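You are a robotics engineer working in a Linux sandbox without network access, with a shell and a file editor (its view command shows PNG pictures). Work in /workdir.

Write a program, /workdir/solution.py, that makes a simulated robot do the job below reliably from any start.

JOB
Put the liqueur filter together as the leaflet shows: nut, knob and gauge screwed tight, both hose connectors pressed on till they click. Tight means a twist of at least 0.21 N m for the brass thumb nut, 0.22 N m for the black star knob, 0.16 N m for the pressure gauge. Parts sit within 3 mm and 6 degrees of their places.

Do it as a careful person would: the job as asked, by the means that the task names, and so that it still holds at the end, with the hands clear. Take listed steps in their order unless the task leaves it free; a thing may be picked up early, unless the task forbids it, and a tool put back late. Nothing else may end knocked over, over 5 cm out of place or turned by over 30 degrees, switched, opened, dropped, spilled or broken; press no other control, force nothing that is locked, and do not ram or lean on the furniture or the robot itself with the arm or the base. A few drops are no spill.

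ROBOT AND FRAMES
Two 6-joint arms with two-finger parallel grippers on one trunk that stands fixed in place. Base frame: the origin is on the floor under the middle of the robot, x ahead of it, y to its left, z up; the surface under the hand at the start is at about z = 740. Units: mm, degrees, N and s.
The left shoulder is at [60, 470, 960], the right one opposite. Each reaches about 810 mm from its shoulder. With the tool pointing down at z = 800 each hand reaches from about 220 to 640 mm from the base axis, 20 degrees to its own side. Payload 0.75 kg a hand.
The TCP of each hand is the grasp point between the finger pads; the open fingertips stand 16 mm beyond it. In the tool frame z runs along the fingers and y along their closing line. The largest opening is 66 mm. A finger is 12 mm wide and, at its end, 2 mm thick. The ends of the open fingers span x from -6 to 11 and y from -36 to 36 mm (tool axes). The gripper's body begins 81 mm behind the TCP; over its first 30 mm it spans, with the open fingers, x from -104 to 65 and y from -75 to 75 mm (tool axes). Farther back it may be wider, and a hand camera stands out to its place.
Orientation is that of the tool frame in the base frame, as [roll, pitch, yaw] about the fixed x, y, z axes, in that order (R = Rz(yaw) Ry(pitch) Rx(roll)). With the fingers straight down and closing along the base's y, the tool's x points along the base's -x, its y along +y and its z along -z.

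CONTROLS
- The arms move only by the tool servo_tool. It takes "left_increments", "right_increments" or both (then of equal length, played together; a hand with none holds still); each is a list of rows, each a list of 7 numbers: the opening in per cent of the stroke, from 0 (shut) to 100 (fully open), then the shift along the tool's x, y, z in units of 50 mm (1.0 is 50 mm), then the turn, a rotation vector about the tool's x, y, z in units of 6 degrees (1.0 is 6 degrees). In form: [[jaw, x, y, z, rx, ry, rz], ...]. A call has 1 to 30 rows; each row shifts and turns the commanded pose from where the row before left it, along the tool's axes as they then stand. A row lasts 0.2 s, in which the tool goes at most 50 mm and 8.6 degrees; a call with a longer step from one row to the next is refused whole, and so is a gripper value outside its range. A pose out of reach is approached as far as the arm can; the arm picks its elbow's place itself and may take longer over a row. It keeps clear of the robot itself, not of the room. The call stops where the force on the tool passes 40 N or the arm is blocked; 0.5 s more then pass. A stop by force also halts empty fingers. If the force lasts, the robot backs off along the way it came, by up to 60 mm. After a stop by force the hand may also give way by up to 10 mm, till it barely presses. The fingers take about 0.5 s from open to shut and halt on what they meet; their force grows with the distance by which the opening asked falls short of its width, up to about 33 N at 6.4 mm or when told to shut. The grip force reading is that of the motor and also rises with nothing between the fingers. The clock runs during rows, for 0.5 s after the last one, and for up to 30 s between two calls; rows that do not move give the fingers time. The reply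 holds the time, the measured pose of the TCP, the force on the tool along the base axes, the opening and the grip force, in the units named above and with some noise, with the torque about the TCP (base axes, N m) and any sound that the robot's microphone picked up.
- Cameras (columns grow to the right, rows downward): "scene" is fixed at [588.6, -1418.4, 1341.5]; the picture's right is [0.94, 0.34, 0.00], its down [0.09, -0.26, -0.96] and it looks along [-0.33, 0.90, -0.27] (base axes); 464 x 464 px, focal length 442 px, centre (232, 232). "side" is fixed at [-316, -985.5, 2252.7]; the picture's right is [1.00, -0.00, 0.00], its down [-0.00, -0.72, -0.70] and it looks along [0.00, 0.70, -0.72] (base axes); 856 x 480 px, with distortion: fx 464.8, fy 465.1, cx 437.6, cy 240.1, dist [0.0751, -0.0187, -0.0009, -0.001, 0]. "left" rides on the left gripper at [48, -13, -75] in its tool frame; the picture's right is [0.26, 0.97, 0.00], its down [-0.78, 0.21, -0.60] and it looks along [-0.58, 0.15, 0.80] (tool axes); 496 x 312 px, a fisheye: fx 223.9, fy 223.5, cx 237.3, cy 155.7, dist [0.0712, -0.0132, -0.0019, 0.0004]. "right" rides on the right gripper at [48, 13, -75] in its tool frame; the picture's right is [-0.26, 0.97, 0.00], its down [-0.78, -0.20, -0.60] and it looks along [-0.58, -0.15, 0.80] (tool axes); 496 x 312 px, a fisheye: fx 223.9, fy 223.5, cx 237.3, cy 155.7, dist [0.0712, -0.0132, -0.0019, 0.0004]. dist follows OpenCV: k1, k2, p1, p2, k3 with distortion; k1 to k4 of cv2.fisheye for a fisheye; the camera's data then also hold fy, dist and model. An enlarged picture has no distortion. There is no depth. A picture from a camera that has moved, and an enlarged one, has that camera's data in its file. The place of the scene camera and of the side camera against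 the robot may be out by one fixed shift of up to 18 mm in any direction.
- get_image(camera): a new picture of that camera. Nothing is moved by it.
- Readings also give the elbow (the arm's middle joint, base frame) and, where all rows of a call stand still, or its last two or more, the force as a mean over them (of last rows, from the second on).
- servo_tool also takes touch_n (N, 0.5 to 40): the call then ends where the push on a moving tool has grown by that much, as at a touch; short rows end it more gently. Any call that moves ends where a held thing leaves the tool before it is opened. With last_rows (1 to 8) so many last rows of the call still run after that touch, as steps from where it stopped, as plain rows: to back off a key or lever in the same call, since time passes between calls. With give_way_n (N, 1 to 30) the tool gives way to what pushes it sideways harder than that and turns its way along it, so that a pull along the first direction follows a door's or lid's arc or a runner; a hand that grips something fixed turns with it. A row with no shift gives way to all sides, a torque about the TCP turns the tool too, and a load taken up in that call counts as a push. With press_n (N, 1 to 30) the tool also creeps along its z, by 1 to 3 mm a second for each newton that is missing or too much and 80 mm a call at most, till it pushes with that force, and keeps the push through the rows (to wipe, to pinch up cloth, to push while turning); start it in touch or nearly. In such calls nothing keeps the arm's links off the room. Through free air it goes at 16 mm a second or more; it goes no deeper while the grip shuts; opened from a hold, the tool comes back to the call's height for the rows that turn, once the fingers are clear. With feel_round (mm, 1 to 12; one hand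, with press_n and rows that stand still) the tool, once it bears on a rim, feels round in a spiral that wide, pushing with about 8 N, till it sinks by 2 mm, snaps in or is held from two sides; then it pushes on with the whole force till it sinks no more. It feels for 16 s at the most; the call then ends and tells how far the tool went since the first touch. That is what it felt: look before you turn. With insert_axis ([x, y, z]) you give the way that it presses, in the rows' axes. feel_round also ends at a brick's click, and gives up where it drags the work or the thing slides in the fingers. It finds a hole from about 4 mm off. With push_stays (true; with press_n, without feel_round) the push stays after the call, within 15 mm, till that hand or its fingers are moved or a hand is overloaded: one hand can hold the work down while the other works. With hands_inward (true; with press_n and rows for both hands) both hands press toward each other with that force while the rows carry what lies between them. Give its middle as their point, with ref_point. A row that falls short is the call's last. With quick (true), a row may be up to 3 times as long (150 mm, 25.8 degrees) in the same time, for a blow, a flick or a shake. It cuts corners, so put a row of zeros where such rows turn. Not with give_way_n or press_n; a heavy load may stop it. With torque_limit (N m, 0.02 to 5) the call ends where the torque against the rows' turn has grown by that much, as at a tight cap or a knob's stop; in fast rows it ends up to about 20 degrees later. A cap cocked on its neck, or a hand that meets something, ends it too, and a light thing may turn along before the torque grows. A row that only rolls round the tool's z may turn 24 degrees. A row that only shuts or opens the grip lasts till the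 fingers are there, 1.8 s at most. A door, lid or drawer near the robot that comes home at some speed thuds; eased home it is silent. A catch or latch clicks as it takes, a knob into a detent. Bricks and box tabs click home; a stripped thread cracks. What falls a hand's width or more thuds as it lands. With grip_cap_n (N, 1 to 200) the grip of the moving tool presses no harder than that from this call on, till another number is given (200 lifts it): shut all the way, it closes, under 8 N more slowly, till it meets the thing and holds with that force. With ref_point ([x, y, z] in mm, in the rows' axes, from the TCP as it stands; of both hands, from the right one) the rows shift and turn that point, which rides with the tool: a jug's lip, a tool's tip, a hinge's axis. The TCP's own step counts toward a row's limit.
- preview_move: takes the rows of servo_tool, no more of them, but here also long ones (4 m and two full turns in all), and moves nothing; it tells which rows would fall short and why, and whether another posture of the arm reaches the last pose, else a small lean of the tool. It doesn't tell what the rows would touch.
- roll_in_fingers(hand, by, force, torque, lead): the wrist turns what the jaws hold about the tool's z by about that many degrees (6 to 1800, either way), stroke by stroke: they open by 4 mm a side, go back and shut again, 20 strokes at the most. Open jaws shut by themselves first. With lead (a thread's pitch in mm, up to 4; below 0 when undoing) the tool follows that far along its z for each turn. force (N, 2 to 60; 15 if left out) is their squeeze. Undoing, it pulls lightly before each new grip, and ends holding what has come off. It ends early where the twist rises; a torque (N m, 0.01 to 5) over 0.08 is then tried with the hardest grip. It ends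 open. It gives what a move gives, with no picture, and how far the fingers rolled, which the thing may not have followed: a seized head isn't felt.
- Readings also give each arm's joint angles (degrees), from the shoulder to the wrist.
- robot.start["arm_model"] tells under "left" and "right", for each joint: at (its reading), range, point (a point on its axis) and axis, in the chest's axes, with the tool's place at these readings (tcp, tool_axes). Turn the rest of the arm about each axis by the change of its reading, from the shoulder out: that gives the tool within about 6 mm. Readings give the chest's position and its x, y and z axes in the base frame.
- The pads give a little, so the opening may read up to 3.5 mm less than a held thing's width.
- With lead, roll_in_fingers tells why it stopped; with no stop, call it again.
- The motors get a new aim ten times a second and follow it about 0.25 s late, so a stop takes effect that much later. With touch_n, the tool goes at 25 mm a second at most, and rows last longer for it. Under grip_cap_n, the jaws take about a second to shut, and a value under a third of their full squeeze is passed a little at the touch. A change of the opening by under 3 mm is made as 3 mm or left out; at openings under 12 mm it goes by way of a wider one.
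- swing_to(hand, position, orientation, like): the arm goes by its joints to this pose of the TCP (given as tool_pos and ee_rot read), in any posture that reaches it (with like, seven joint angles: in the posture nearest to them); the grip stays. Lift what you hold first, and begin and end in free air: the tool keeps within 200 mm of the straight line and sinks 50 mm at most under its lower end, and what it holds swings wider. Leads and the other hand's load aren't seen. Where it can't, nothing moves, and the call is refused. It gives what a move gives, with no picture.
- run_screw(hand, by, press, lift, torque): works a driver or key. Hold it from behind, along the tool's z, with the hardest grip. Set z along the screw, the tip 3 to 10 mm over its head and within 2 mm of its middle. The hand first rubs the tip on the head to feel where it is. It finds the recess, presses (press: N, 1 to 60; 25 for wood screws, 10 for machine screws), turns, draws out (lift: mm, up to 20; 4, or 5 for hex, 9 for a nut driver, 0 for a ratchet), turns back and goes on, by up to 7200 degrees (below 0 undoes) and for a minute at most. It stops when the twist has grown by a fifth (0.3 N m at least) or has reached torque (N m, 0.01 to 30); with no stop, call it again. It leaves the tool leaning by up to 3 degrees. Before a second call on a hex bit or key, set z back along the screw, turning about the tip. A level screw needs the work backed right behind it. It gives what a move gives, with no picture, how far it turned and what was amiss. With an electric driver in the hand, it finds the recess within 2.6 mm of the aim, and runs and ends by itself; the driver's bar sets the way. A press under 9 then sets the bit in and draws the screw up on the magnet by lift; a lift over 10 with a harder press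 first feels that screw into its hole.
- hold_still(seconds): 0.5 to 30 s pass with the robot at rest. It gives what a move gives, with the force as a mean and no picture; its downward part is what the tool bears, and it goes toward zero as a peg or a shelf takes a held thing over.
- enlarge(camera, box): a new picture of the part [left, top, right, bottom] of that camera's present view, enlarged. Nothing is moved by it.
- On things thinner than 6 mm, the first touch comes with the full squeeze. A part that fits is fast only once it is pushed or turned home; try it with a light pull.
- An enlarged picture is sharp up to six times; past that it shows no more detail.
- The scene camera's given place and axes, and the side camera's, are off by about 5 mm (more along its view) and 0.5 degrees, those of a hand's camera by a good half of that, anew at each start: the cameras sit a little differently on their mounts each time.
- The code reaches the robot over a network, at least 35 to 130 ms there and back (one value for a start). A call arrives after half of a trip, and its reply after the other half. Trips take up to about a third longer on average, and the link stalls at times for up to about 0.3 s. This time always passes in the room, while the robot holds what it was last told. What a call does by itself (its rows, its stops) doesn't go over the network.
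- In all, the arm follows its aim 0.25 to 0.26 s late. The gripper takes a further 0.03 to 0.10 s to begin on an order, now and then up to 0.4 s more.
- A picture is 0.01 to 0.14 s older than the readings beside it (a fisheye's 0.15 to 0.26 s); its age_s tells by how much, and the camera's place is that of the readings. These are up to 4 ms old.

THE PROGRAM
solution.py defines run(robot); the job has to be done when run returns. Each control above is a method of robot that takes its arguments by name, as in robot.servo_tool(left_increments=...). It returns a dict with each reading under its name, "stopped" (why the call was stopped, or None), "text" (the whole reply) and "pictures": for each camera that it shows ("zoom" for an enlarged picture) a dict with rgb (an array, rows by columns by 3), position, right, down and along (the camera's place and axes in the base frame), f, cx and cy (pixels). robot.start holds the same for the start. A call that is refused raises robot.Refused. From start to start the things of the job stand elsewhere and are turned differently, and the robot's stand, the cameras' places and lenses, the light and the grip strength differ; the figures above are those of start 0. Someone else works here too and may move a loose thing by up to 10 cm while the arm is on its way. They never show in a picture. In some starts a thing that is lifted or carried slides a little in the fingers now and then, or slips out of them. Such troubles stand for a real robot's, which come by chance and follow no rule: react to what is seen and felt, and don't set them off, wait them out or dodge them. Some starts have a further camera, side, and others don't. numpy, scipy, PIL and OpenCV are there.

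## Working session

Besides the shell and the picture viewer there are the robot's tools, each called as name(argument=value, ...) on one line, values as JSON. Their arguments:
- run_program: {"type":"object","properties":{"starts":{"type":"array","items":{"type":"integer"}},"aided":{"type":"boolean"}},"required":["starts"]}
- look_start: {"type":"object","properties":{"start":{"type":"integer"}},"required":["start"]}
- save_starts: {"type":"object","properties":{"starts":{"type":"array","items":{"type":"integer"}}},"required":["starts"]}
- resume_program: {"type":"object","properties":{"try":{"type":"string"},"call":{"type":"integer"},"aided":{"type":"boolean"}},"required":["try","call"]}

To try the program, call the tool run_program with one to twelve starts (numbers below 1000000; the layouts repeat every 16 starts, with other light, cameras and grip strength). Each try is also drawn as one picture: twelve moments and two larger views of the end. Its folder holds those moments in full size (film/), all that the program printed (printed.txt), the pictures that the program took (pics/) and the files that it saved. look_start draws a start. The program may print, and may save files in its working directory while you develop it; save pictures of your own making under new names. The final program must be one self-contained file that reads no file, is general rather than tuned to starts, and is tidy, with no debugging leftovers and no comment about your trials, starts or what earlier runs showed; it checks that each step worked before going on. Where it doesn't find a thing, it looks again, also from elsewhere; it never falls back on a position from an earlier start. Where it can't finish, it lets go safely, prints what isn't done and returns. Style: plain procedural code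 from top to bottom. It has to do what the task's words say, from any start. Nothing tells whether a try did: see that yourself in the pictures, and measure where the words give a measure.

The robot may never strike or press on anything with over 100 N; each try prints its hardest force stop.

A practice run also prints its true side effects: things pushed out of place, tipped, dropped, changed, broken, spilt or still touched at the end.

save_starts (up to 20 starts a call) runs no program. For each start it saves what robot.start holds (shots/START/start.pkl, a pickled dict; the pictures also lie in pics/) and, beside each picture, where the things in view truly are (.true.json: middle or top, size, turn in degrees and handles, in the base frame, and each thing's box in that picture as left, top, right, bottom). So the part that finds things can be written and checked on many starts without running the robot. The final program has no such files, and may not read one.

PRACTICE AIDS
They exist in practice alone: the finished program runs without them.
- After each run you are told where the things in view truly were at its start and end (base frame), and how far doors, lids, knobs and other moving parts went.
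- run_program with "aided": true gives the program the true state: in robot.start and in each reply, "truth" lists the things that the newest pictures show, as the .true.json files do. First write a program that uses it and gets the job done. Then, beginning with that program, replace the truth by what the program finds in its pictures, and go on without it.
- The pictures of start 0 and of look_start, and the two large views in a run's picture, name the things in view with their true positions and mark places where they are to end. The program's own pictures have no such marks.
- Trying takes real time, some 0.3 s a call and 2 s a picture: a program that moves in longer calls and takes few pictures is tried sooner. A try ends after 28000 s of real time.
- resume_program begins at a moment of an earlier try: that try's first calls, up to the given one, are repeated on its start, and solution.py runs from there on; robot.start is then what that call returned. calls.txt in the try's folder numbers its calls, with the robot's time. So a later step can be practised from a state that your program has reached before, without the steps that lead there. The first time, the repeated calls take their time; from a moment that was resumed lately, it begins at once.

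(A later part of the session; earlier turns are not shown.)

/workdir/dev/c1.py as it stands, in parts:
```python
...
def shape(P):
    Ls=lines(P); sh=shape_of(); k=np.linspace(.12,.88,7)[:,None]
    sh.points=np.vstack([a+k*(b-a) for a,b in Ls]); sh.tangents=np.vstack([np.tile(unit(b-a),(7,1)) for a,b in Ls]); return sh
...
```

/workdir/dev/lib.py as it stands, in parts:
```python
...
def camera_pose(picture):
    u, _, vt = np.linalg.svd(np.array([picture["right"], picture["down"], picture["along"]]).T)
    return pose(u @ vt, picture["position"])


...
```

View /workdir/dev/v.png

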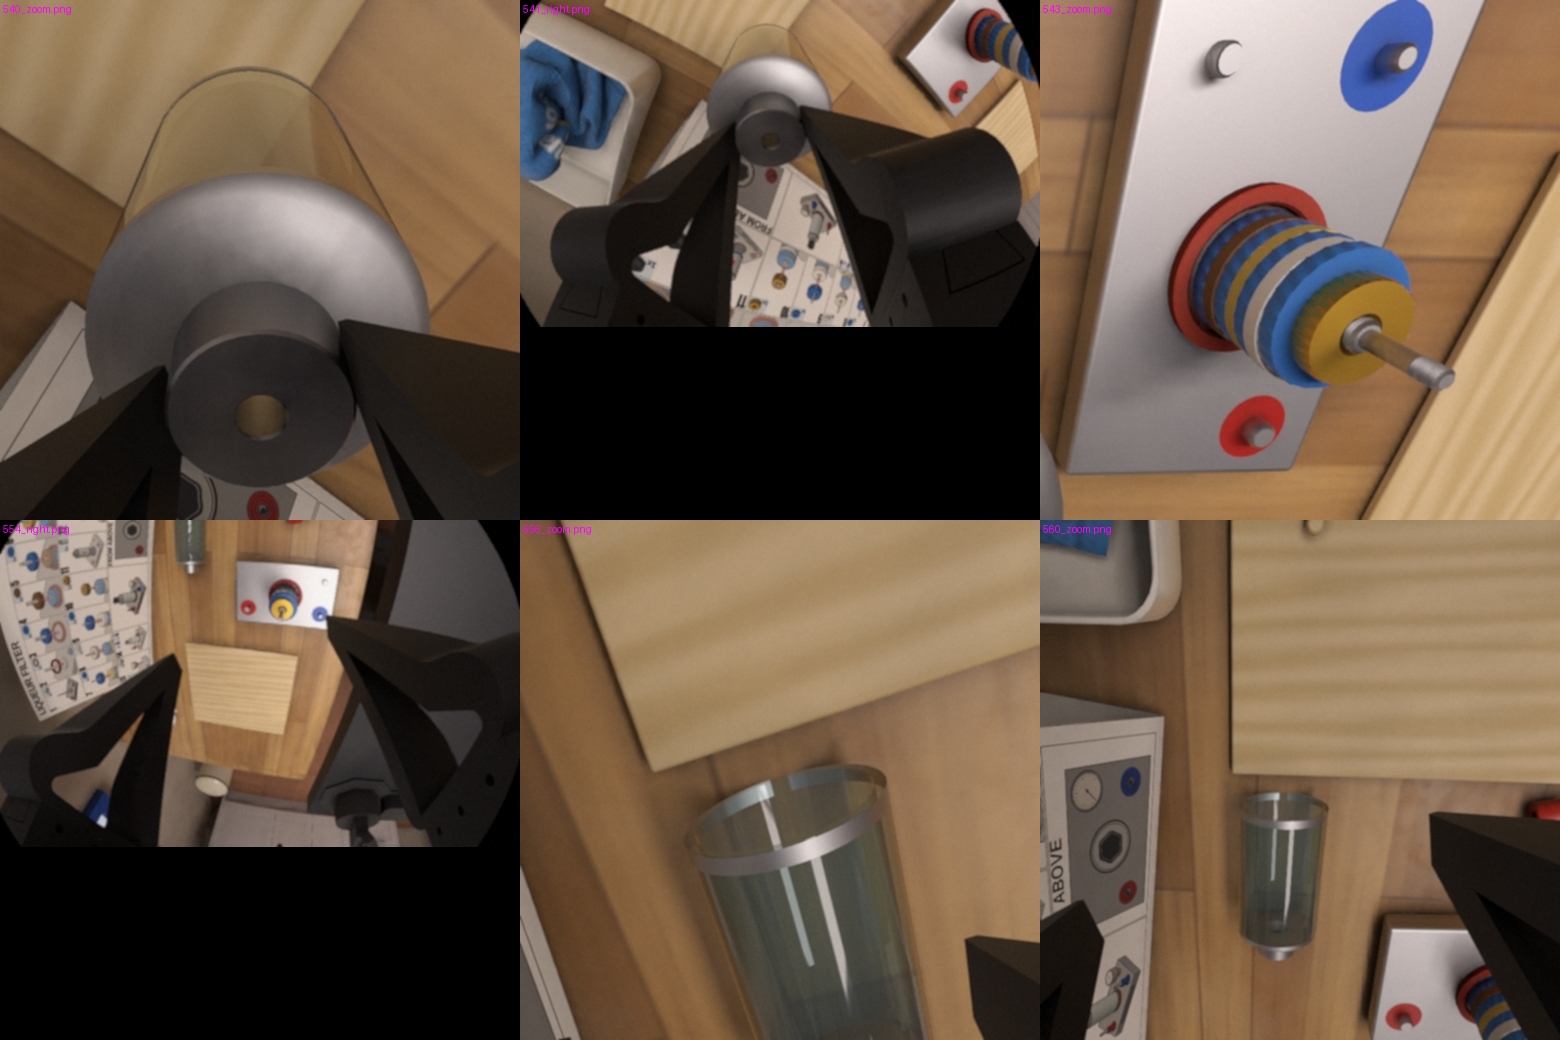

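```bash
cd /workdir && sed -n 530,545p runs/042_start1023/calls.txt | tr '\n' ';'; python3 - <<'E'
import cv2,glob,json,numpy as np
d='runs/042_start1023/'
c=json.load(open(d+'pics/000_scene.json')); p=np.array([348,-27,770.])-c['position']; z=p@c['along']
u,v=c['cx']+c['f']*(p@c['right'])/z,c['cy']+c['f']*(p@c['down'])/z
W=cv2.imread(d+'pics/000_scene.png').shape[1]
out=[]
for f in sorted(glob.glob(d+'film/*.png')):
    im=cv2.imread(f); s=im.shape[1]/W; h=int(40*s)
    cr=cv2.resize(im[int(v*s)-h:int(v*s)+h,int(u*s)-h:int(u*s)+h],(380,380),interpolation=cv2.INTER_CUBIC)
    for k in range(0,380,76): cv2.line(cr,(k,0),(k,380),(0,255,0),1); cv2.line(cr,(0,k),(380,k),(0,255,0),1)
    cv2.putText(cr,f.split('/')[-1],(4,16),0,0.55,(255,0,255),2); out.append(cr)
print(im.shape,z)
cv2.imwrite('dev/v.png',np.vstack([np.hstack(out[4:8]),np.hstack(out[8:12])]))
E
```

```text
530 835.3 s servo_tool;531 835.3 s enlarge;532 837.8 s servo_tool;533 837.8 s enlarge;534 841.4 s servo_tool;535 842.6 s servo_tool;536 843.8 s servo_tool;537 845.4 s servo_tool;538 846.5 s servo_tool;539 847.5 s servo_tool;540 850.9 s servo_tool;541 852.4 s servo_tool;542 854.0 s servo_tool;543 854.9 s servo_tool;544 855.9 s servo_tool;545 856.9 s servo_tool;(400, 640, 3) 1536.25425
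```

View /workdir/dev/v.png

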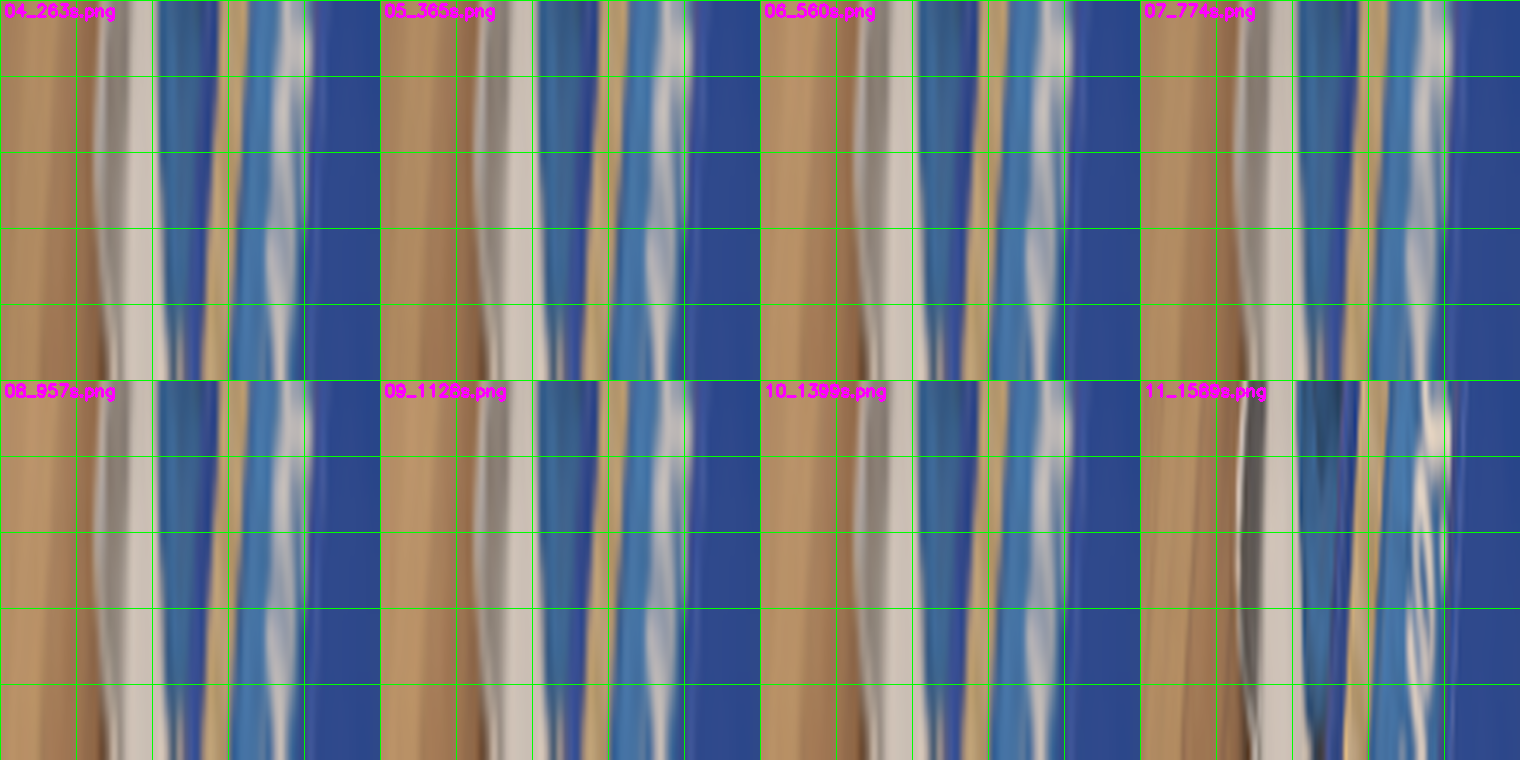

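```bash
cd /workdir && python3 - <<'E'
import cv2,glob,json,numpy as np
d='runs/042_start1023/'
c=json.load(open(d+'pics/000_scene.json')); p=np.array([348,-27,770.])-c['position']; z=p@c['along']
u,v=c['cx']+c['f']*(p@c['right'])/z,c['cy']+c['f']*(p@c['down'])/z
W=cv2.imread(d+'pics/000_scene.png').shape[0]
out=[]
for f in sorted(glob.glob(d+'film/*.png')):
    im=cv2.imread(f)[:,120:520]; s=400/W; h=28
    cr=cv2.resize(im[int(v*s)-h:int(v*s)+h,int(u*s)-h:int(u*s)+h],(380,380),interpolation=cv2.INTER_CUBIC)
    for k in range(0,380,76): cv2.line(cr,(k,0),(k,380),(0,255,0),1); cv2.line(cr,(0,k),(380,k),(0,255,0),1)
    cv2.putText(cr,f.split('/')[-1],(4,16),0,0.55,(255,0,255),2); out.append(cr)
cv2.imwrite('dev/v.png',np.vstack([np.hstack(out[4:8]),np.hstack(out[8:12])]))
E
```

```text
(no output)
```

View /workdir/dev/v.png

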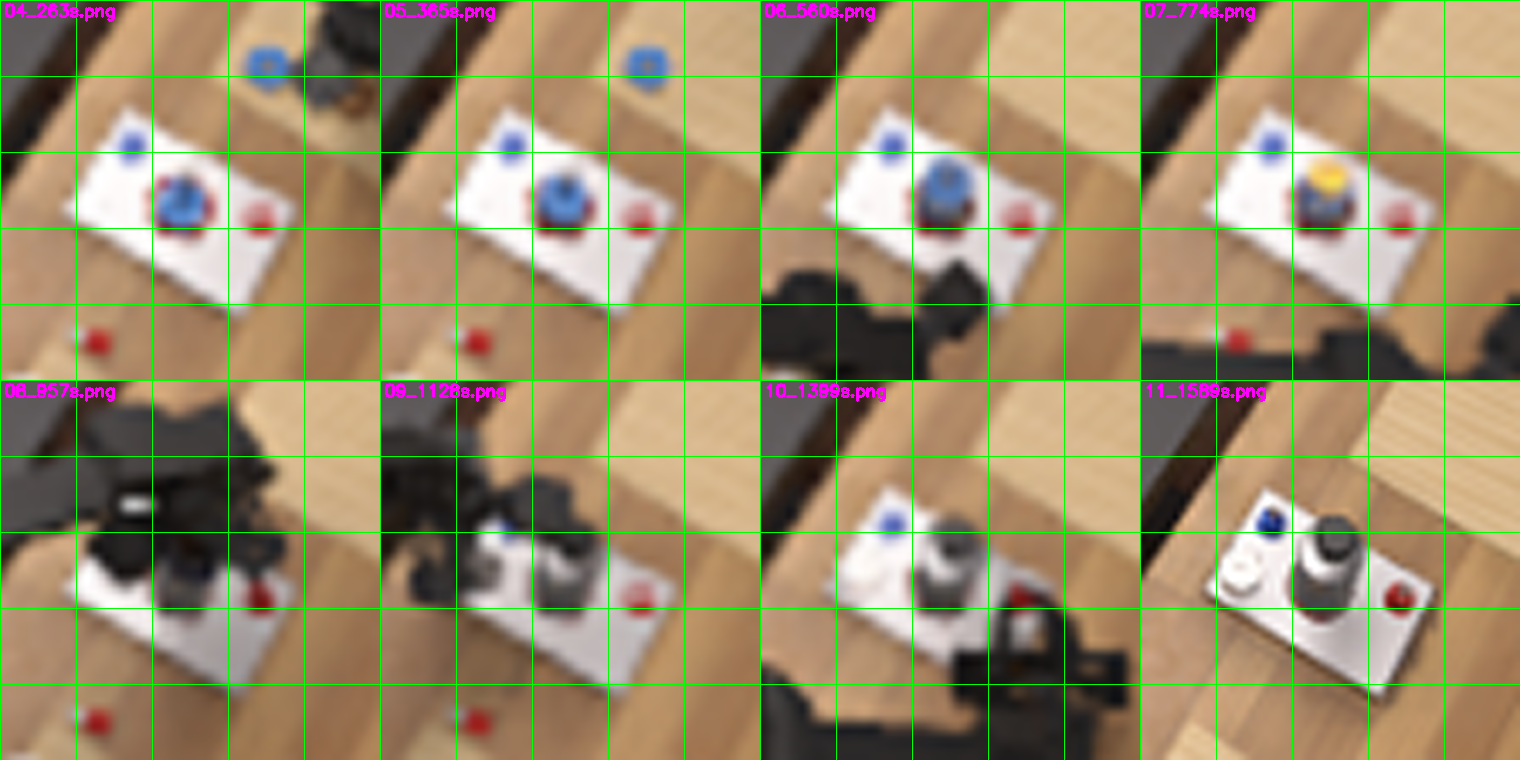

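```bash
cd /workdir && python3 - <<'E'
import cv2,glob,json,numpy as np
d='runs/042_start1023/'
c=json.load(open(d+'pics/000_scene.json')); p=np.array([348,-27,770.])-c['position']; z=p@c['along']
u,v=c['cx']+c['f']*(p@c['right'])/z,c['cy']+c['f']*(p@c['down'])/z
W=cv2.imread(d+'pics/000_scene.png').shape[0]
out=[]
for f in sorted(glob.glob(d+'film/*.png'))[:5]:
    im=cv2.imread(f)[:,120:520]; s=400/W; h=28
    cr=cv2.resize(im[int(v*s)-h:int(v*s)+h,int(u*s)-h:int(u*s)+h],(310,310),interpolation=cv2.INTER_CUBIC)
    for k in range(0,310,62): cv2.line(cr,(k,0),(k,380),(0,255,0),1); cv2.line(cr,(0,k),(380,k),(0,255,0),1)
    cv2.putText(cr,f.split('/')[-1],(4,16),0,0.55,(255,0,255),2); out.append(cr)
cv2.imwrite('dev/v.png',np.hstack(out))
E
cat dev/src/s2_motion.py; sed -n 100,185p runs/042_start1023/calls.txt | sed 's/servo_tool/s/' | tr '\n' ';'
```

```text
# ---------------------------------------------------------------- moving

def forget_lead(arm):
    arm.aim, arm.bias, arm.push = arm.read.copy(), np.zeros(6), 0


def lead_of(arm):
    """By how much each joint's aim is ahead of the joint."""
    return wrap(backward(arm, arm.aim) - arm.q)


def send(arm, aims, **options):
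    """Plays aims (poses as the motors read them), one to a row. Tells why it stopped early, if it did."""
    for first in range(0, len(aims), 30):
        rows = []
        for T in aims[first:first + 30]:
            step = inverse(arm.aim) @ T
            rows.append([float(v) for v in (100 * arm.jaw / STROKE, *(step[:3, 3] / 50), *(to_rotvec(step[:3, :3]) / 6))])
            arm.aim = T
        take_readings(S.robot.servo_tool(**{arm.name + "_increments": rows}, **options))
        stopped = S.reply["stopped"] or next((key for key in S.reply if "out of reach" in key), None)
        if stopped:
            forget_lead(arm)
        if arm.held and (arm.width < 0.6 * arm.clamp or "left the tool" in str(stopped)):
            arm.held.T, arm.held.near, arm.held = None, tool(arm)[:3, 3], None
            raise Trouble("it slipped out of the fingers")
        if stopped:
            return stopped
    return None


def in_rows(start, aims, pace):
    """Cuts a chain of aims into rows of at most pace millimetres, and a turn to match."""
    rows = []
    for T in aims:
        far, wide = gap(start, T)
        count = int(max(far / pace, wide / min(8.0, 1.5 + pace / 3))) + 1
        rows += [between(start, T, (k + 1) / count) for k in range(count)]
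        start = T
    return rows


def follow(arm, joints, pace=40.0, rest=2, free=True, **options):
    """Goes through a chain of joint readings. Each joint is led by as much as its friction holds it back.

    A move through free air also teaches how far the joints sag (bias) and, where they turn back, their friction.
    More lead than these can account for means that the aim isn't where it is reckoned to be."""
    start, last, before = arm.q, arm.q, lead_of(arm)
    drag = was = np.clip((before - arm.bias) / arm.friction, -1, 1)
    aims, run = [], np.zeros(6)
    for q in joints:
        run = np.where((q - last) * run < 0, 0, run) + q - last
        drag = np.clip(drag + (q - last) / 0.06, -1, 1)
        aims.append(forward(arm, q + arm.bias + arm.friction * drag))
        last = q
    stopped = send(arm, in_rows(arm.aim, aims, pace) + aims[-1:] * rest, **options)
    if free and stopped:
        raise Trouble("the arm was stopped on its way")
    if free:
        lead, way = lead_of(arm), np.sign(run)
        slid = (abs(run) > 0.3) & ((abs(arm.q - start) > 0.15) | (abs(run) > 3))
        turned_back = (way * (arm.q - start) > 0.15) & (was * way < -0.9) & (abs(arm.q - start).max() < 8) & (np.arange(6) < 3)
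        felt = np.clip(way * (lead - before) / 2, 0.3 * FRICTION, 1.5 * FRICTION)
        arm.friction = np.where(turned_back, (arm.friction + felt) / 2, arm.friction)
        drag = np.where(slid | turned_back, way, np.clip((lead - arm.bias) / arm.friction, -1, 1))
        sag = lead - arm.friction * drag
        arm.bias = sag / max(1.0, abs(sag).max() / 1.5)
        arm.aim = forward(arm, arm.q + arm.bias + arm.friction * drag)
    return stopped


def straight(arm, start, goal, pace):
    return [joints_for(arm, T) for T in in_rows(start, [goal], 0.9 * pace)]


def glide(arm, goal, pace=25.0, **options):
    """A straight move of the tool to a true pose."""
    joints = straight(arm, tool(arm), goal, pace)
    if min(min((q - JOINT_LOW).min(), (JOINT_HIGH - q).min()) for q in joints[len(joints) // 2:]) < -3:
        raise Trouble("a pose is out of reach")
    return follow(arm, joints, pace, **options)


def steer(arm, point, target, within, axis=UP, tries=4):
    """Brings a point of the hand onto the line through a target, by the two easy-going wrist joints alone."""
    across, start, most = np.eye(3) - 0.9 * np.outer(axis, axis), backward(arm, arm.aim)[3:5], None
    for _ in range(tries):
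        q = arm.q + arm.fix[:6]
        here = carry(forward(arm, q), point)
        miss = np.cross(np.cross(axis, target - here), axis)
        if length(miss) < within:
            return
        J = across @ np.array([carry(forward(arm, q + 0.1 * np.eye(6)[j]), point) - here for j in (3, 4)]).T / 0.1
        step, aim = np.linalg.solve(J.T @ J + 0.2 * np.eye(2), J.T @ miss), backward(arm, arm.aim)
        most = abs(step) + 0.6 if most is None else most
        aim[3:5] = np.clip(aim[3:5] + 0.85 * step, start - most, start + most)
        send(arm, [forward(arm, aim)] * 2)


def settle(arm, goal, within, high=2.0, axis=None):
    """Brings the fingertips to their goal: by the whole arm while far off, then across an axis by the wrist.

    Where something holds the hand off, it isn't forced. Tells whether it got there or nearly."""
    def miss():
        return carry(goal, tips) - carry(tool(arm), tips)

    def far_off(along):
        return abs(miss() @ axis) > along or length(np.cross(miss(), axis)) > 3.0 or gap(goal, tool(arm))[1] > 1.8

    tips, axis = [0, 0, 10], goal[:3, 2] if axis is None else axis
    for _ in range(3):
        for _ in range(3):
            if far_off(high) and length(arm.force) < 12:
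                follow(arm, [joints_for(arm, goal)])
        if length(arm.force) >= 12:
            nearly = length(miss()) < 5
            relax(arm)
            return nearly
        steer(arm, tips, carry(goal, tips), within, axis)
        if not far_off(high + 2):
            break
    return True


def as_read(arm, direction):
    """The direction in which the aim has to go for the tool truly to go the given way."""
    return unit(forward(arm, joints_for(arm, shifted(tool(arm), direction)))[:3, 3] - arm.read[:3, 3])


def creep(arm, by, pace=1.5, **options):
    """A short, plain shift of the aim, which disturbs the hand's line least."""
    way, count = as_read(arm, unit(by)) * length(by), int(length(by) / pace) + 1
    return send(arm, [shifted(arm.aim, way * (k + 1) / count) for k in range(count)], **options)


def give(arm, force, torque=(0, 0, 0)):
    """By how much the joints give under a load on the hand."""
    J = np.array([twist_between(arm.read, forward(arm, arm.q + 0.01 * joint)) / 0.01 for joint in np.eye(6)])
    return J @ np.r_[torque, np.degrees(force) / 1000] / STIFFNESS


def weigh(arm, down):
    """Makes the hand push down with that many newtons through whatever it does next."""
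    if down != arm.push:
        extra = give(arm, (arm.push - down) * UP)
        arm.bias, arm.push = arm.bias + extra, down
        send(arm, [forward(arm, backward(arm, arm.aim) + extra)])


def bear(arm, down, share=0.75):
    """One step towards a plain downward push of that many newtons, without any shove or twist."""
    aim = forward(arm, backward(arm, arm.aim) + share * np.clip(give(arm, arm.force - down * UP, arm.torque), -5, 5))
    stopped = send(arm, in_rows(arm.aim, [aim], 5) + [aim] * 3)
    arm.bias = lead_of(arm)
    return stopped


def relax(arm):
    for _ in range(4):
        if length(arm.force) > 4 or length(arm.torque) > 0.2:
            bear(arm, 0.0, 0.9)


def feel_for_hole(arm):
    axis = [float(v) for v in arm.aim[:3, :3].T @ as_read(arm, -UP)]
    if not send(arm, [arm.aim] * 3, press_n=8, feel_round=5, insert_axis=axis):
        forget_lead(arm)
        relax(arm)


def set_jaw(arm, width, rows=3, squeeze=200):
    arm.jaw = float(np.clip(width, 0.0, STROKE))
    send(arm, [arm.aim] * rows, grip_cap_n=squeeze)
100 153.0 s s;101 153.1 s enlarge;102 155.2 s s;103 155.2 s enlarge;104 157.6 s s;105 158.6 s s;106 160.1 s s;107 161.7 s s;108 163.4 s s;109 163.5 s enlarge;110 163.7 s get_image;111 168.0 s s;112 168.0 s enlarge;113 170.0 s s;114 170.1 s enlarge;115 173.4 s s;116 175.0 s s;117 176.1 s s;118 177.1 s s;119 178.1 s s;120 179.0 s s;121 180.8 s s;122 182.1 s s;123 184.7 s s;124 184.7 s get_image;125 189.2 s s;126 194.1 s s;127 194.2 s enlarge;128 194.3 s enlarge;129 194.6 s get_image;130 194.7 s enlarge;131 194.8 s enlarge;132 201.6 s s;133 204.9 s s;134 205.0 s enlarge;135 207.0 s s;136 207.1 s enlarge;137 209.1 s s;138 210.1 s s;139 211.6 s s;140 213.6 s s;141 215.4 s s;142 215.4 s enlarge;143 215.7 s get_image;144 219.6 s s;145 219.6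 s enlarge;146 221.2 s s;147 221.3 s enlarge;148 222.9 s s;149 223.9 s s;150 225.1 s s;151 226.0 s s;152 227.0 s s;153 230.9 s s;154 231.9 s s;155 233.5 s s;156 234.8 s s;157 236.8 s s;158 238.6 s s;159 240.0 s s;160 249.7 s s;161 251.7 s s;162 253.1 s s;163 255.4 s s;164 255.5 s get_image;165 255.5 s enlarge;166 255.9 s enlarge;167 260.9 s s;168 261.0 s enlarge;169 262.9 s s;170 263.0 s enlarge;171 265.0 s s;172 266.1 s s;173 267.3 s s;174 268.4 s s;175 269.4 s s;176 270.9 s s;177 272.5 s s;178 274.3 s s;179 274.3 s enlarge;180 274.6 s get_image;181 277.4 s s;182 277.4 s enlarge;183 278.8 s s;184 278.9 s enlarge;185 280.6 s s;
```

View /workdir/dev/v.png

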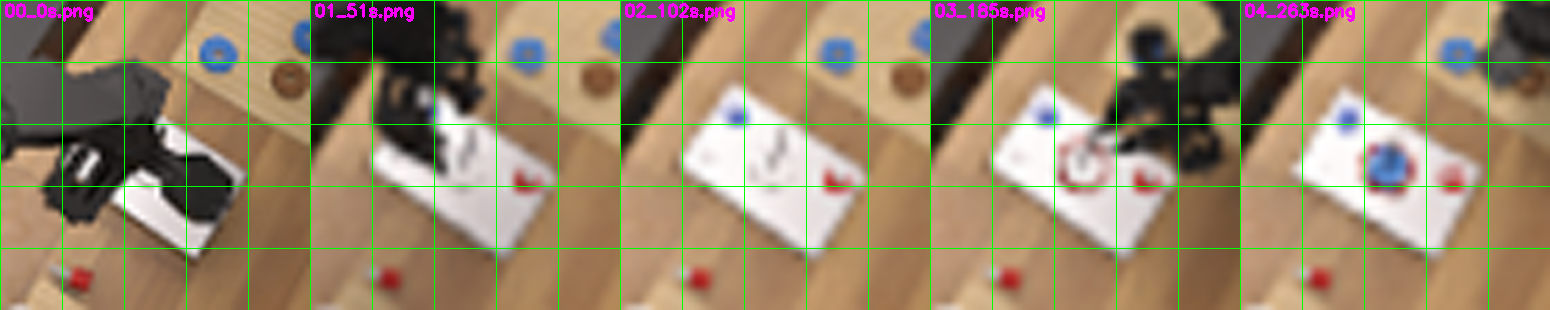

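```bash
cd /workdir; cat dev/mk.sh; dev/mk.sh dev/t_full.py; python3 -m py_compile solution.py; tail -n 60 solution.py; df -h /workdir | tail -1
```

```text
#!/bin/bash
cd /workdir; cat dev/t_common.py $1 > /tmp/t.py; python3 dev/build.py /tmp/t.py; python3 -m py_compile solution.py
        q0,a0=arm.q.copy(),backward(arm,arm.aim); r=s0(arm,aims,**o)
        JL.append(dict(arm=arm.name,q0=q0,a0=a0,aims=backward(arm,np.array(aims)),q=arm.q.copy(),stop=r,held=arm.held and arm.held.kind.name,t=S.reply['t'],F=arm.force,T=arm.torque,o=o,chain=_chain()))
        pickle.dump(JL,open('joints.pkl','wb')); return r
    G['send']=w


def true_on_base(part):
    if not S.truth0: return
    T=peek(S.base[:3,3]+UP*80,110) or []; B=[t for t in T if t['name']=='filter base']; c=[t for t in T if t['name']==part.name]
    if B and c:
        M=inverse(base_pose(*B[0]['centre'][:2],B[0]['yaw'])); t=min(c,key=lambda t:length(carry(M,t['centre'])-part.place-UP*5))
        log('TRUE',part.name,(carry(M,t['centre'])-UP*part.kind.bulk[-1][1]/2).round(1),'tilt',t['tilt'],'yaw',t['yaw'],'base',B[0]['centre'],B[0]['yaw'])
    else: log('TRUE',part.name,'not seen')
def idx(part): return [p is part for p in S.parts].index(True)
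def hook(name,after=None,before=None):
    G=globals(); f0=G[name]
    def w(*a,**k):
        if before: before(*a)
        r=f0(*a,**k)
        if after: after(r,*a)
        return r
    G[name]=w
def _ti(s,*a): Exception.__init__(s,*a); log('TROUBLE',*a,_chain())
Trouble.__init__=_ti
real_run=run
def hooks():
    trace()
    def done(r,part):
        true_on_base(part); k=idx(part); log('DONE',k,part.name,round(S.reply['t'])); S.next=k+1; save_state(str(k+1))
    hook('fit_in',done)
    def seen(T,arm,part,hs):
        log('PIN',part.name,f'm{BEST[0]:.2f} s{BEST[1]:.2f}',None if T is None else ((carry(inverse(S.base),T[:3,3])-part.place).round(1),round(angle(T[:3,2],UP),1)),'' if T is None else err(part,T)); shot('pin',part.kind.shape,T)
    hook('see_on_pin',seen)
    hook('put_on',lambda r,arm,site:(log('PUT',r,round(height(arm,site),1),'drop',site.drop),true_on_base(arm.held)))
    hook('plan_turning',lambda p,part:log('TURN',p.grip.arm.name,p.grip.lean,p.first,p.last))
    def tw(r,grip):
        extra=''; arm=grip.arm
        if S.truth0 and 'tighten' in _chain()+_sys._getframe(2).f_code.co_name:
            part=S.parts[S.next]; T=peek(S.base[:3,3]+UP*80,110) or []; c=[t for t in T if t['name']==part.name]; B=[t for t in T if t['name']=='filter base']
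            if c and B: extra='yaw %.0f z %.0f base %.0f'%(c[0]['yaw'],c[0]['centre'][2],B[0]['yaw'])
        log('TWIST %.2f'%r,'q6 %.2f'%(-arm.torque@arm.read[:3,2]),'hand %.1f'%bearing((tool(arm)@grip.G)[:3,0]),'T',arm.torque,'F',arm.force,extra)
    hook('twist',tw)
    hook('tighten',lambda r,grip,run,need,idle:log('TIGHT',r,round(run),round(idle,2)))
    hook('find_again',lambda r,part,near:log('FOUND',part.name,middle_of(part).round(),part.T[:3,2].round(2)))
    hook('nudge',lambda r,ring,side,far:(log('NUDGE',S.base[:3,:3].T@side),true_on_base(ring)))
    hook('deliver',lambda r,part:save_state('on%d'%idx(part)))
def _begin(robot,b=begin):
    b(Counted(robot)); S.fixed={k:{a:b for a,b in v.items() if a!='rgb'} for k,v in robot.start['pictures'].items()}
    S.truth0=robot.start.get('truth'); S.next=0
def full(robot):
    globals()['begin']=_begin
    def ready(r):
        log('SURVEY',S.reply['t'],[p.name for p in S.parts if p.T is None]); save_state('0'); hooks()
    hook('get_ready',ready)
    real_run(robot); log('END',S.reply['t'])
def resume(robot,path,upto=14):
    load_state(robot,path); hooks()
    for part in S.parts[S.next:upto]: persist(fit_in,take_stock,part)
    persist(stand_clear,lambda:None); log('END',S.reply['t'])
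def run(robot): full(robot)
/dev/vda        252G   17G   65G  21% /
```

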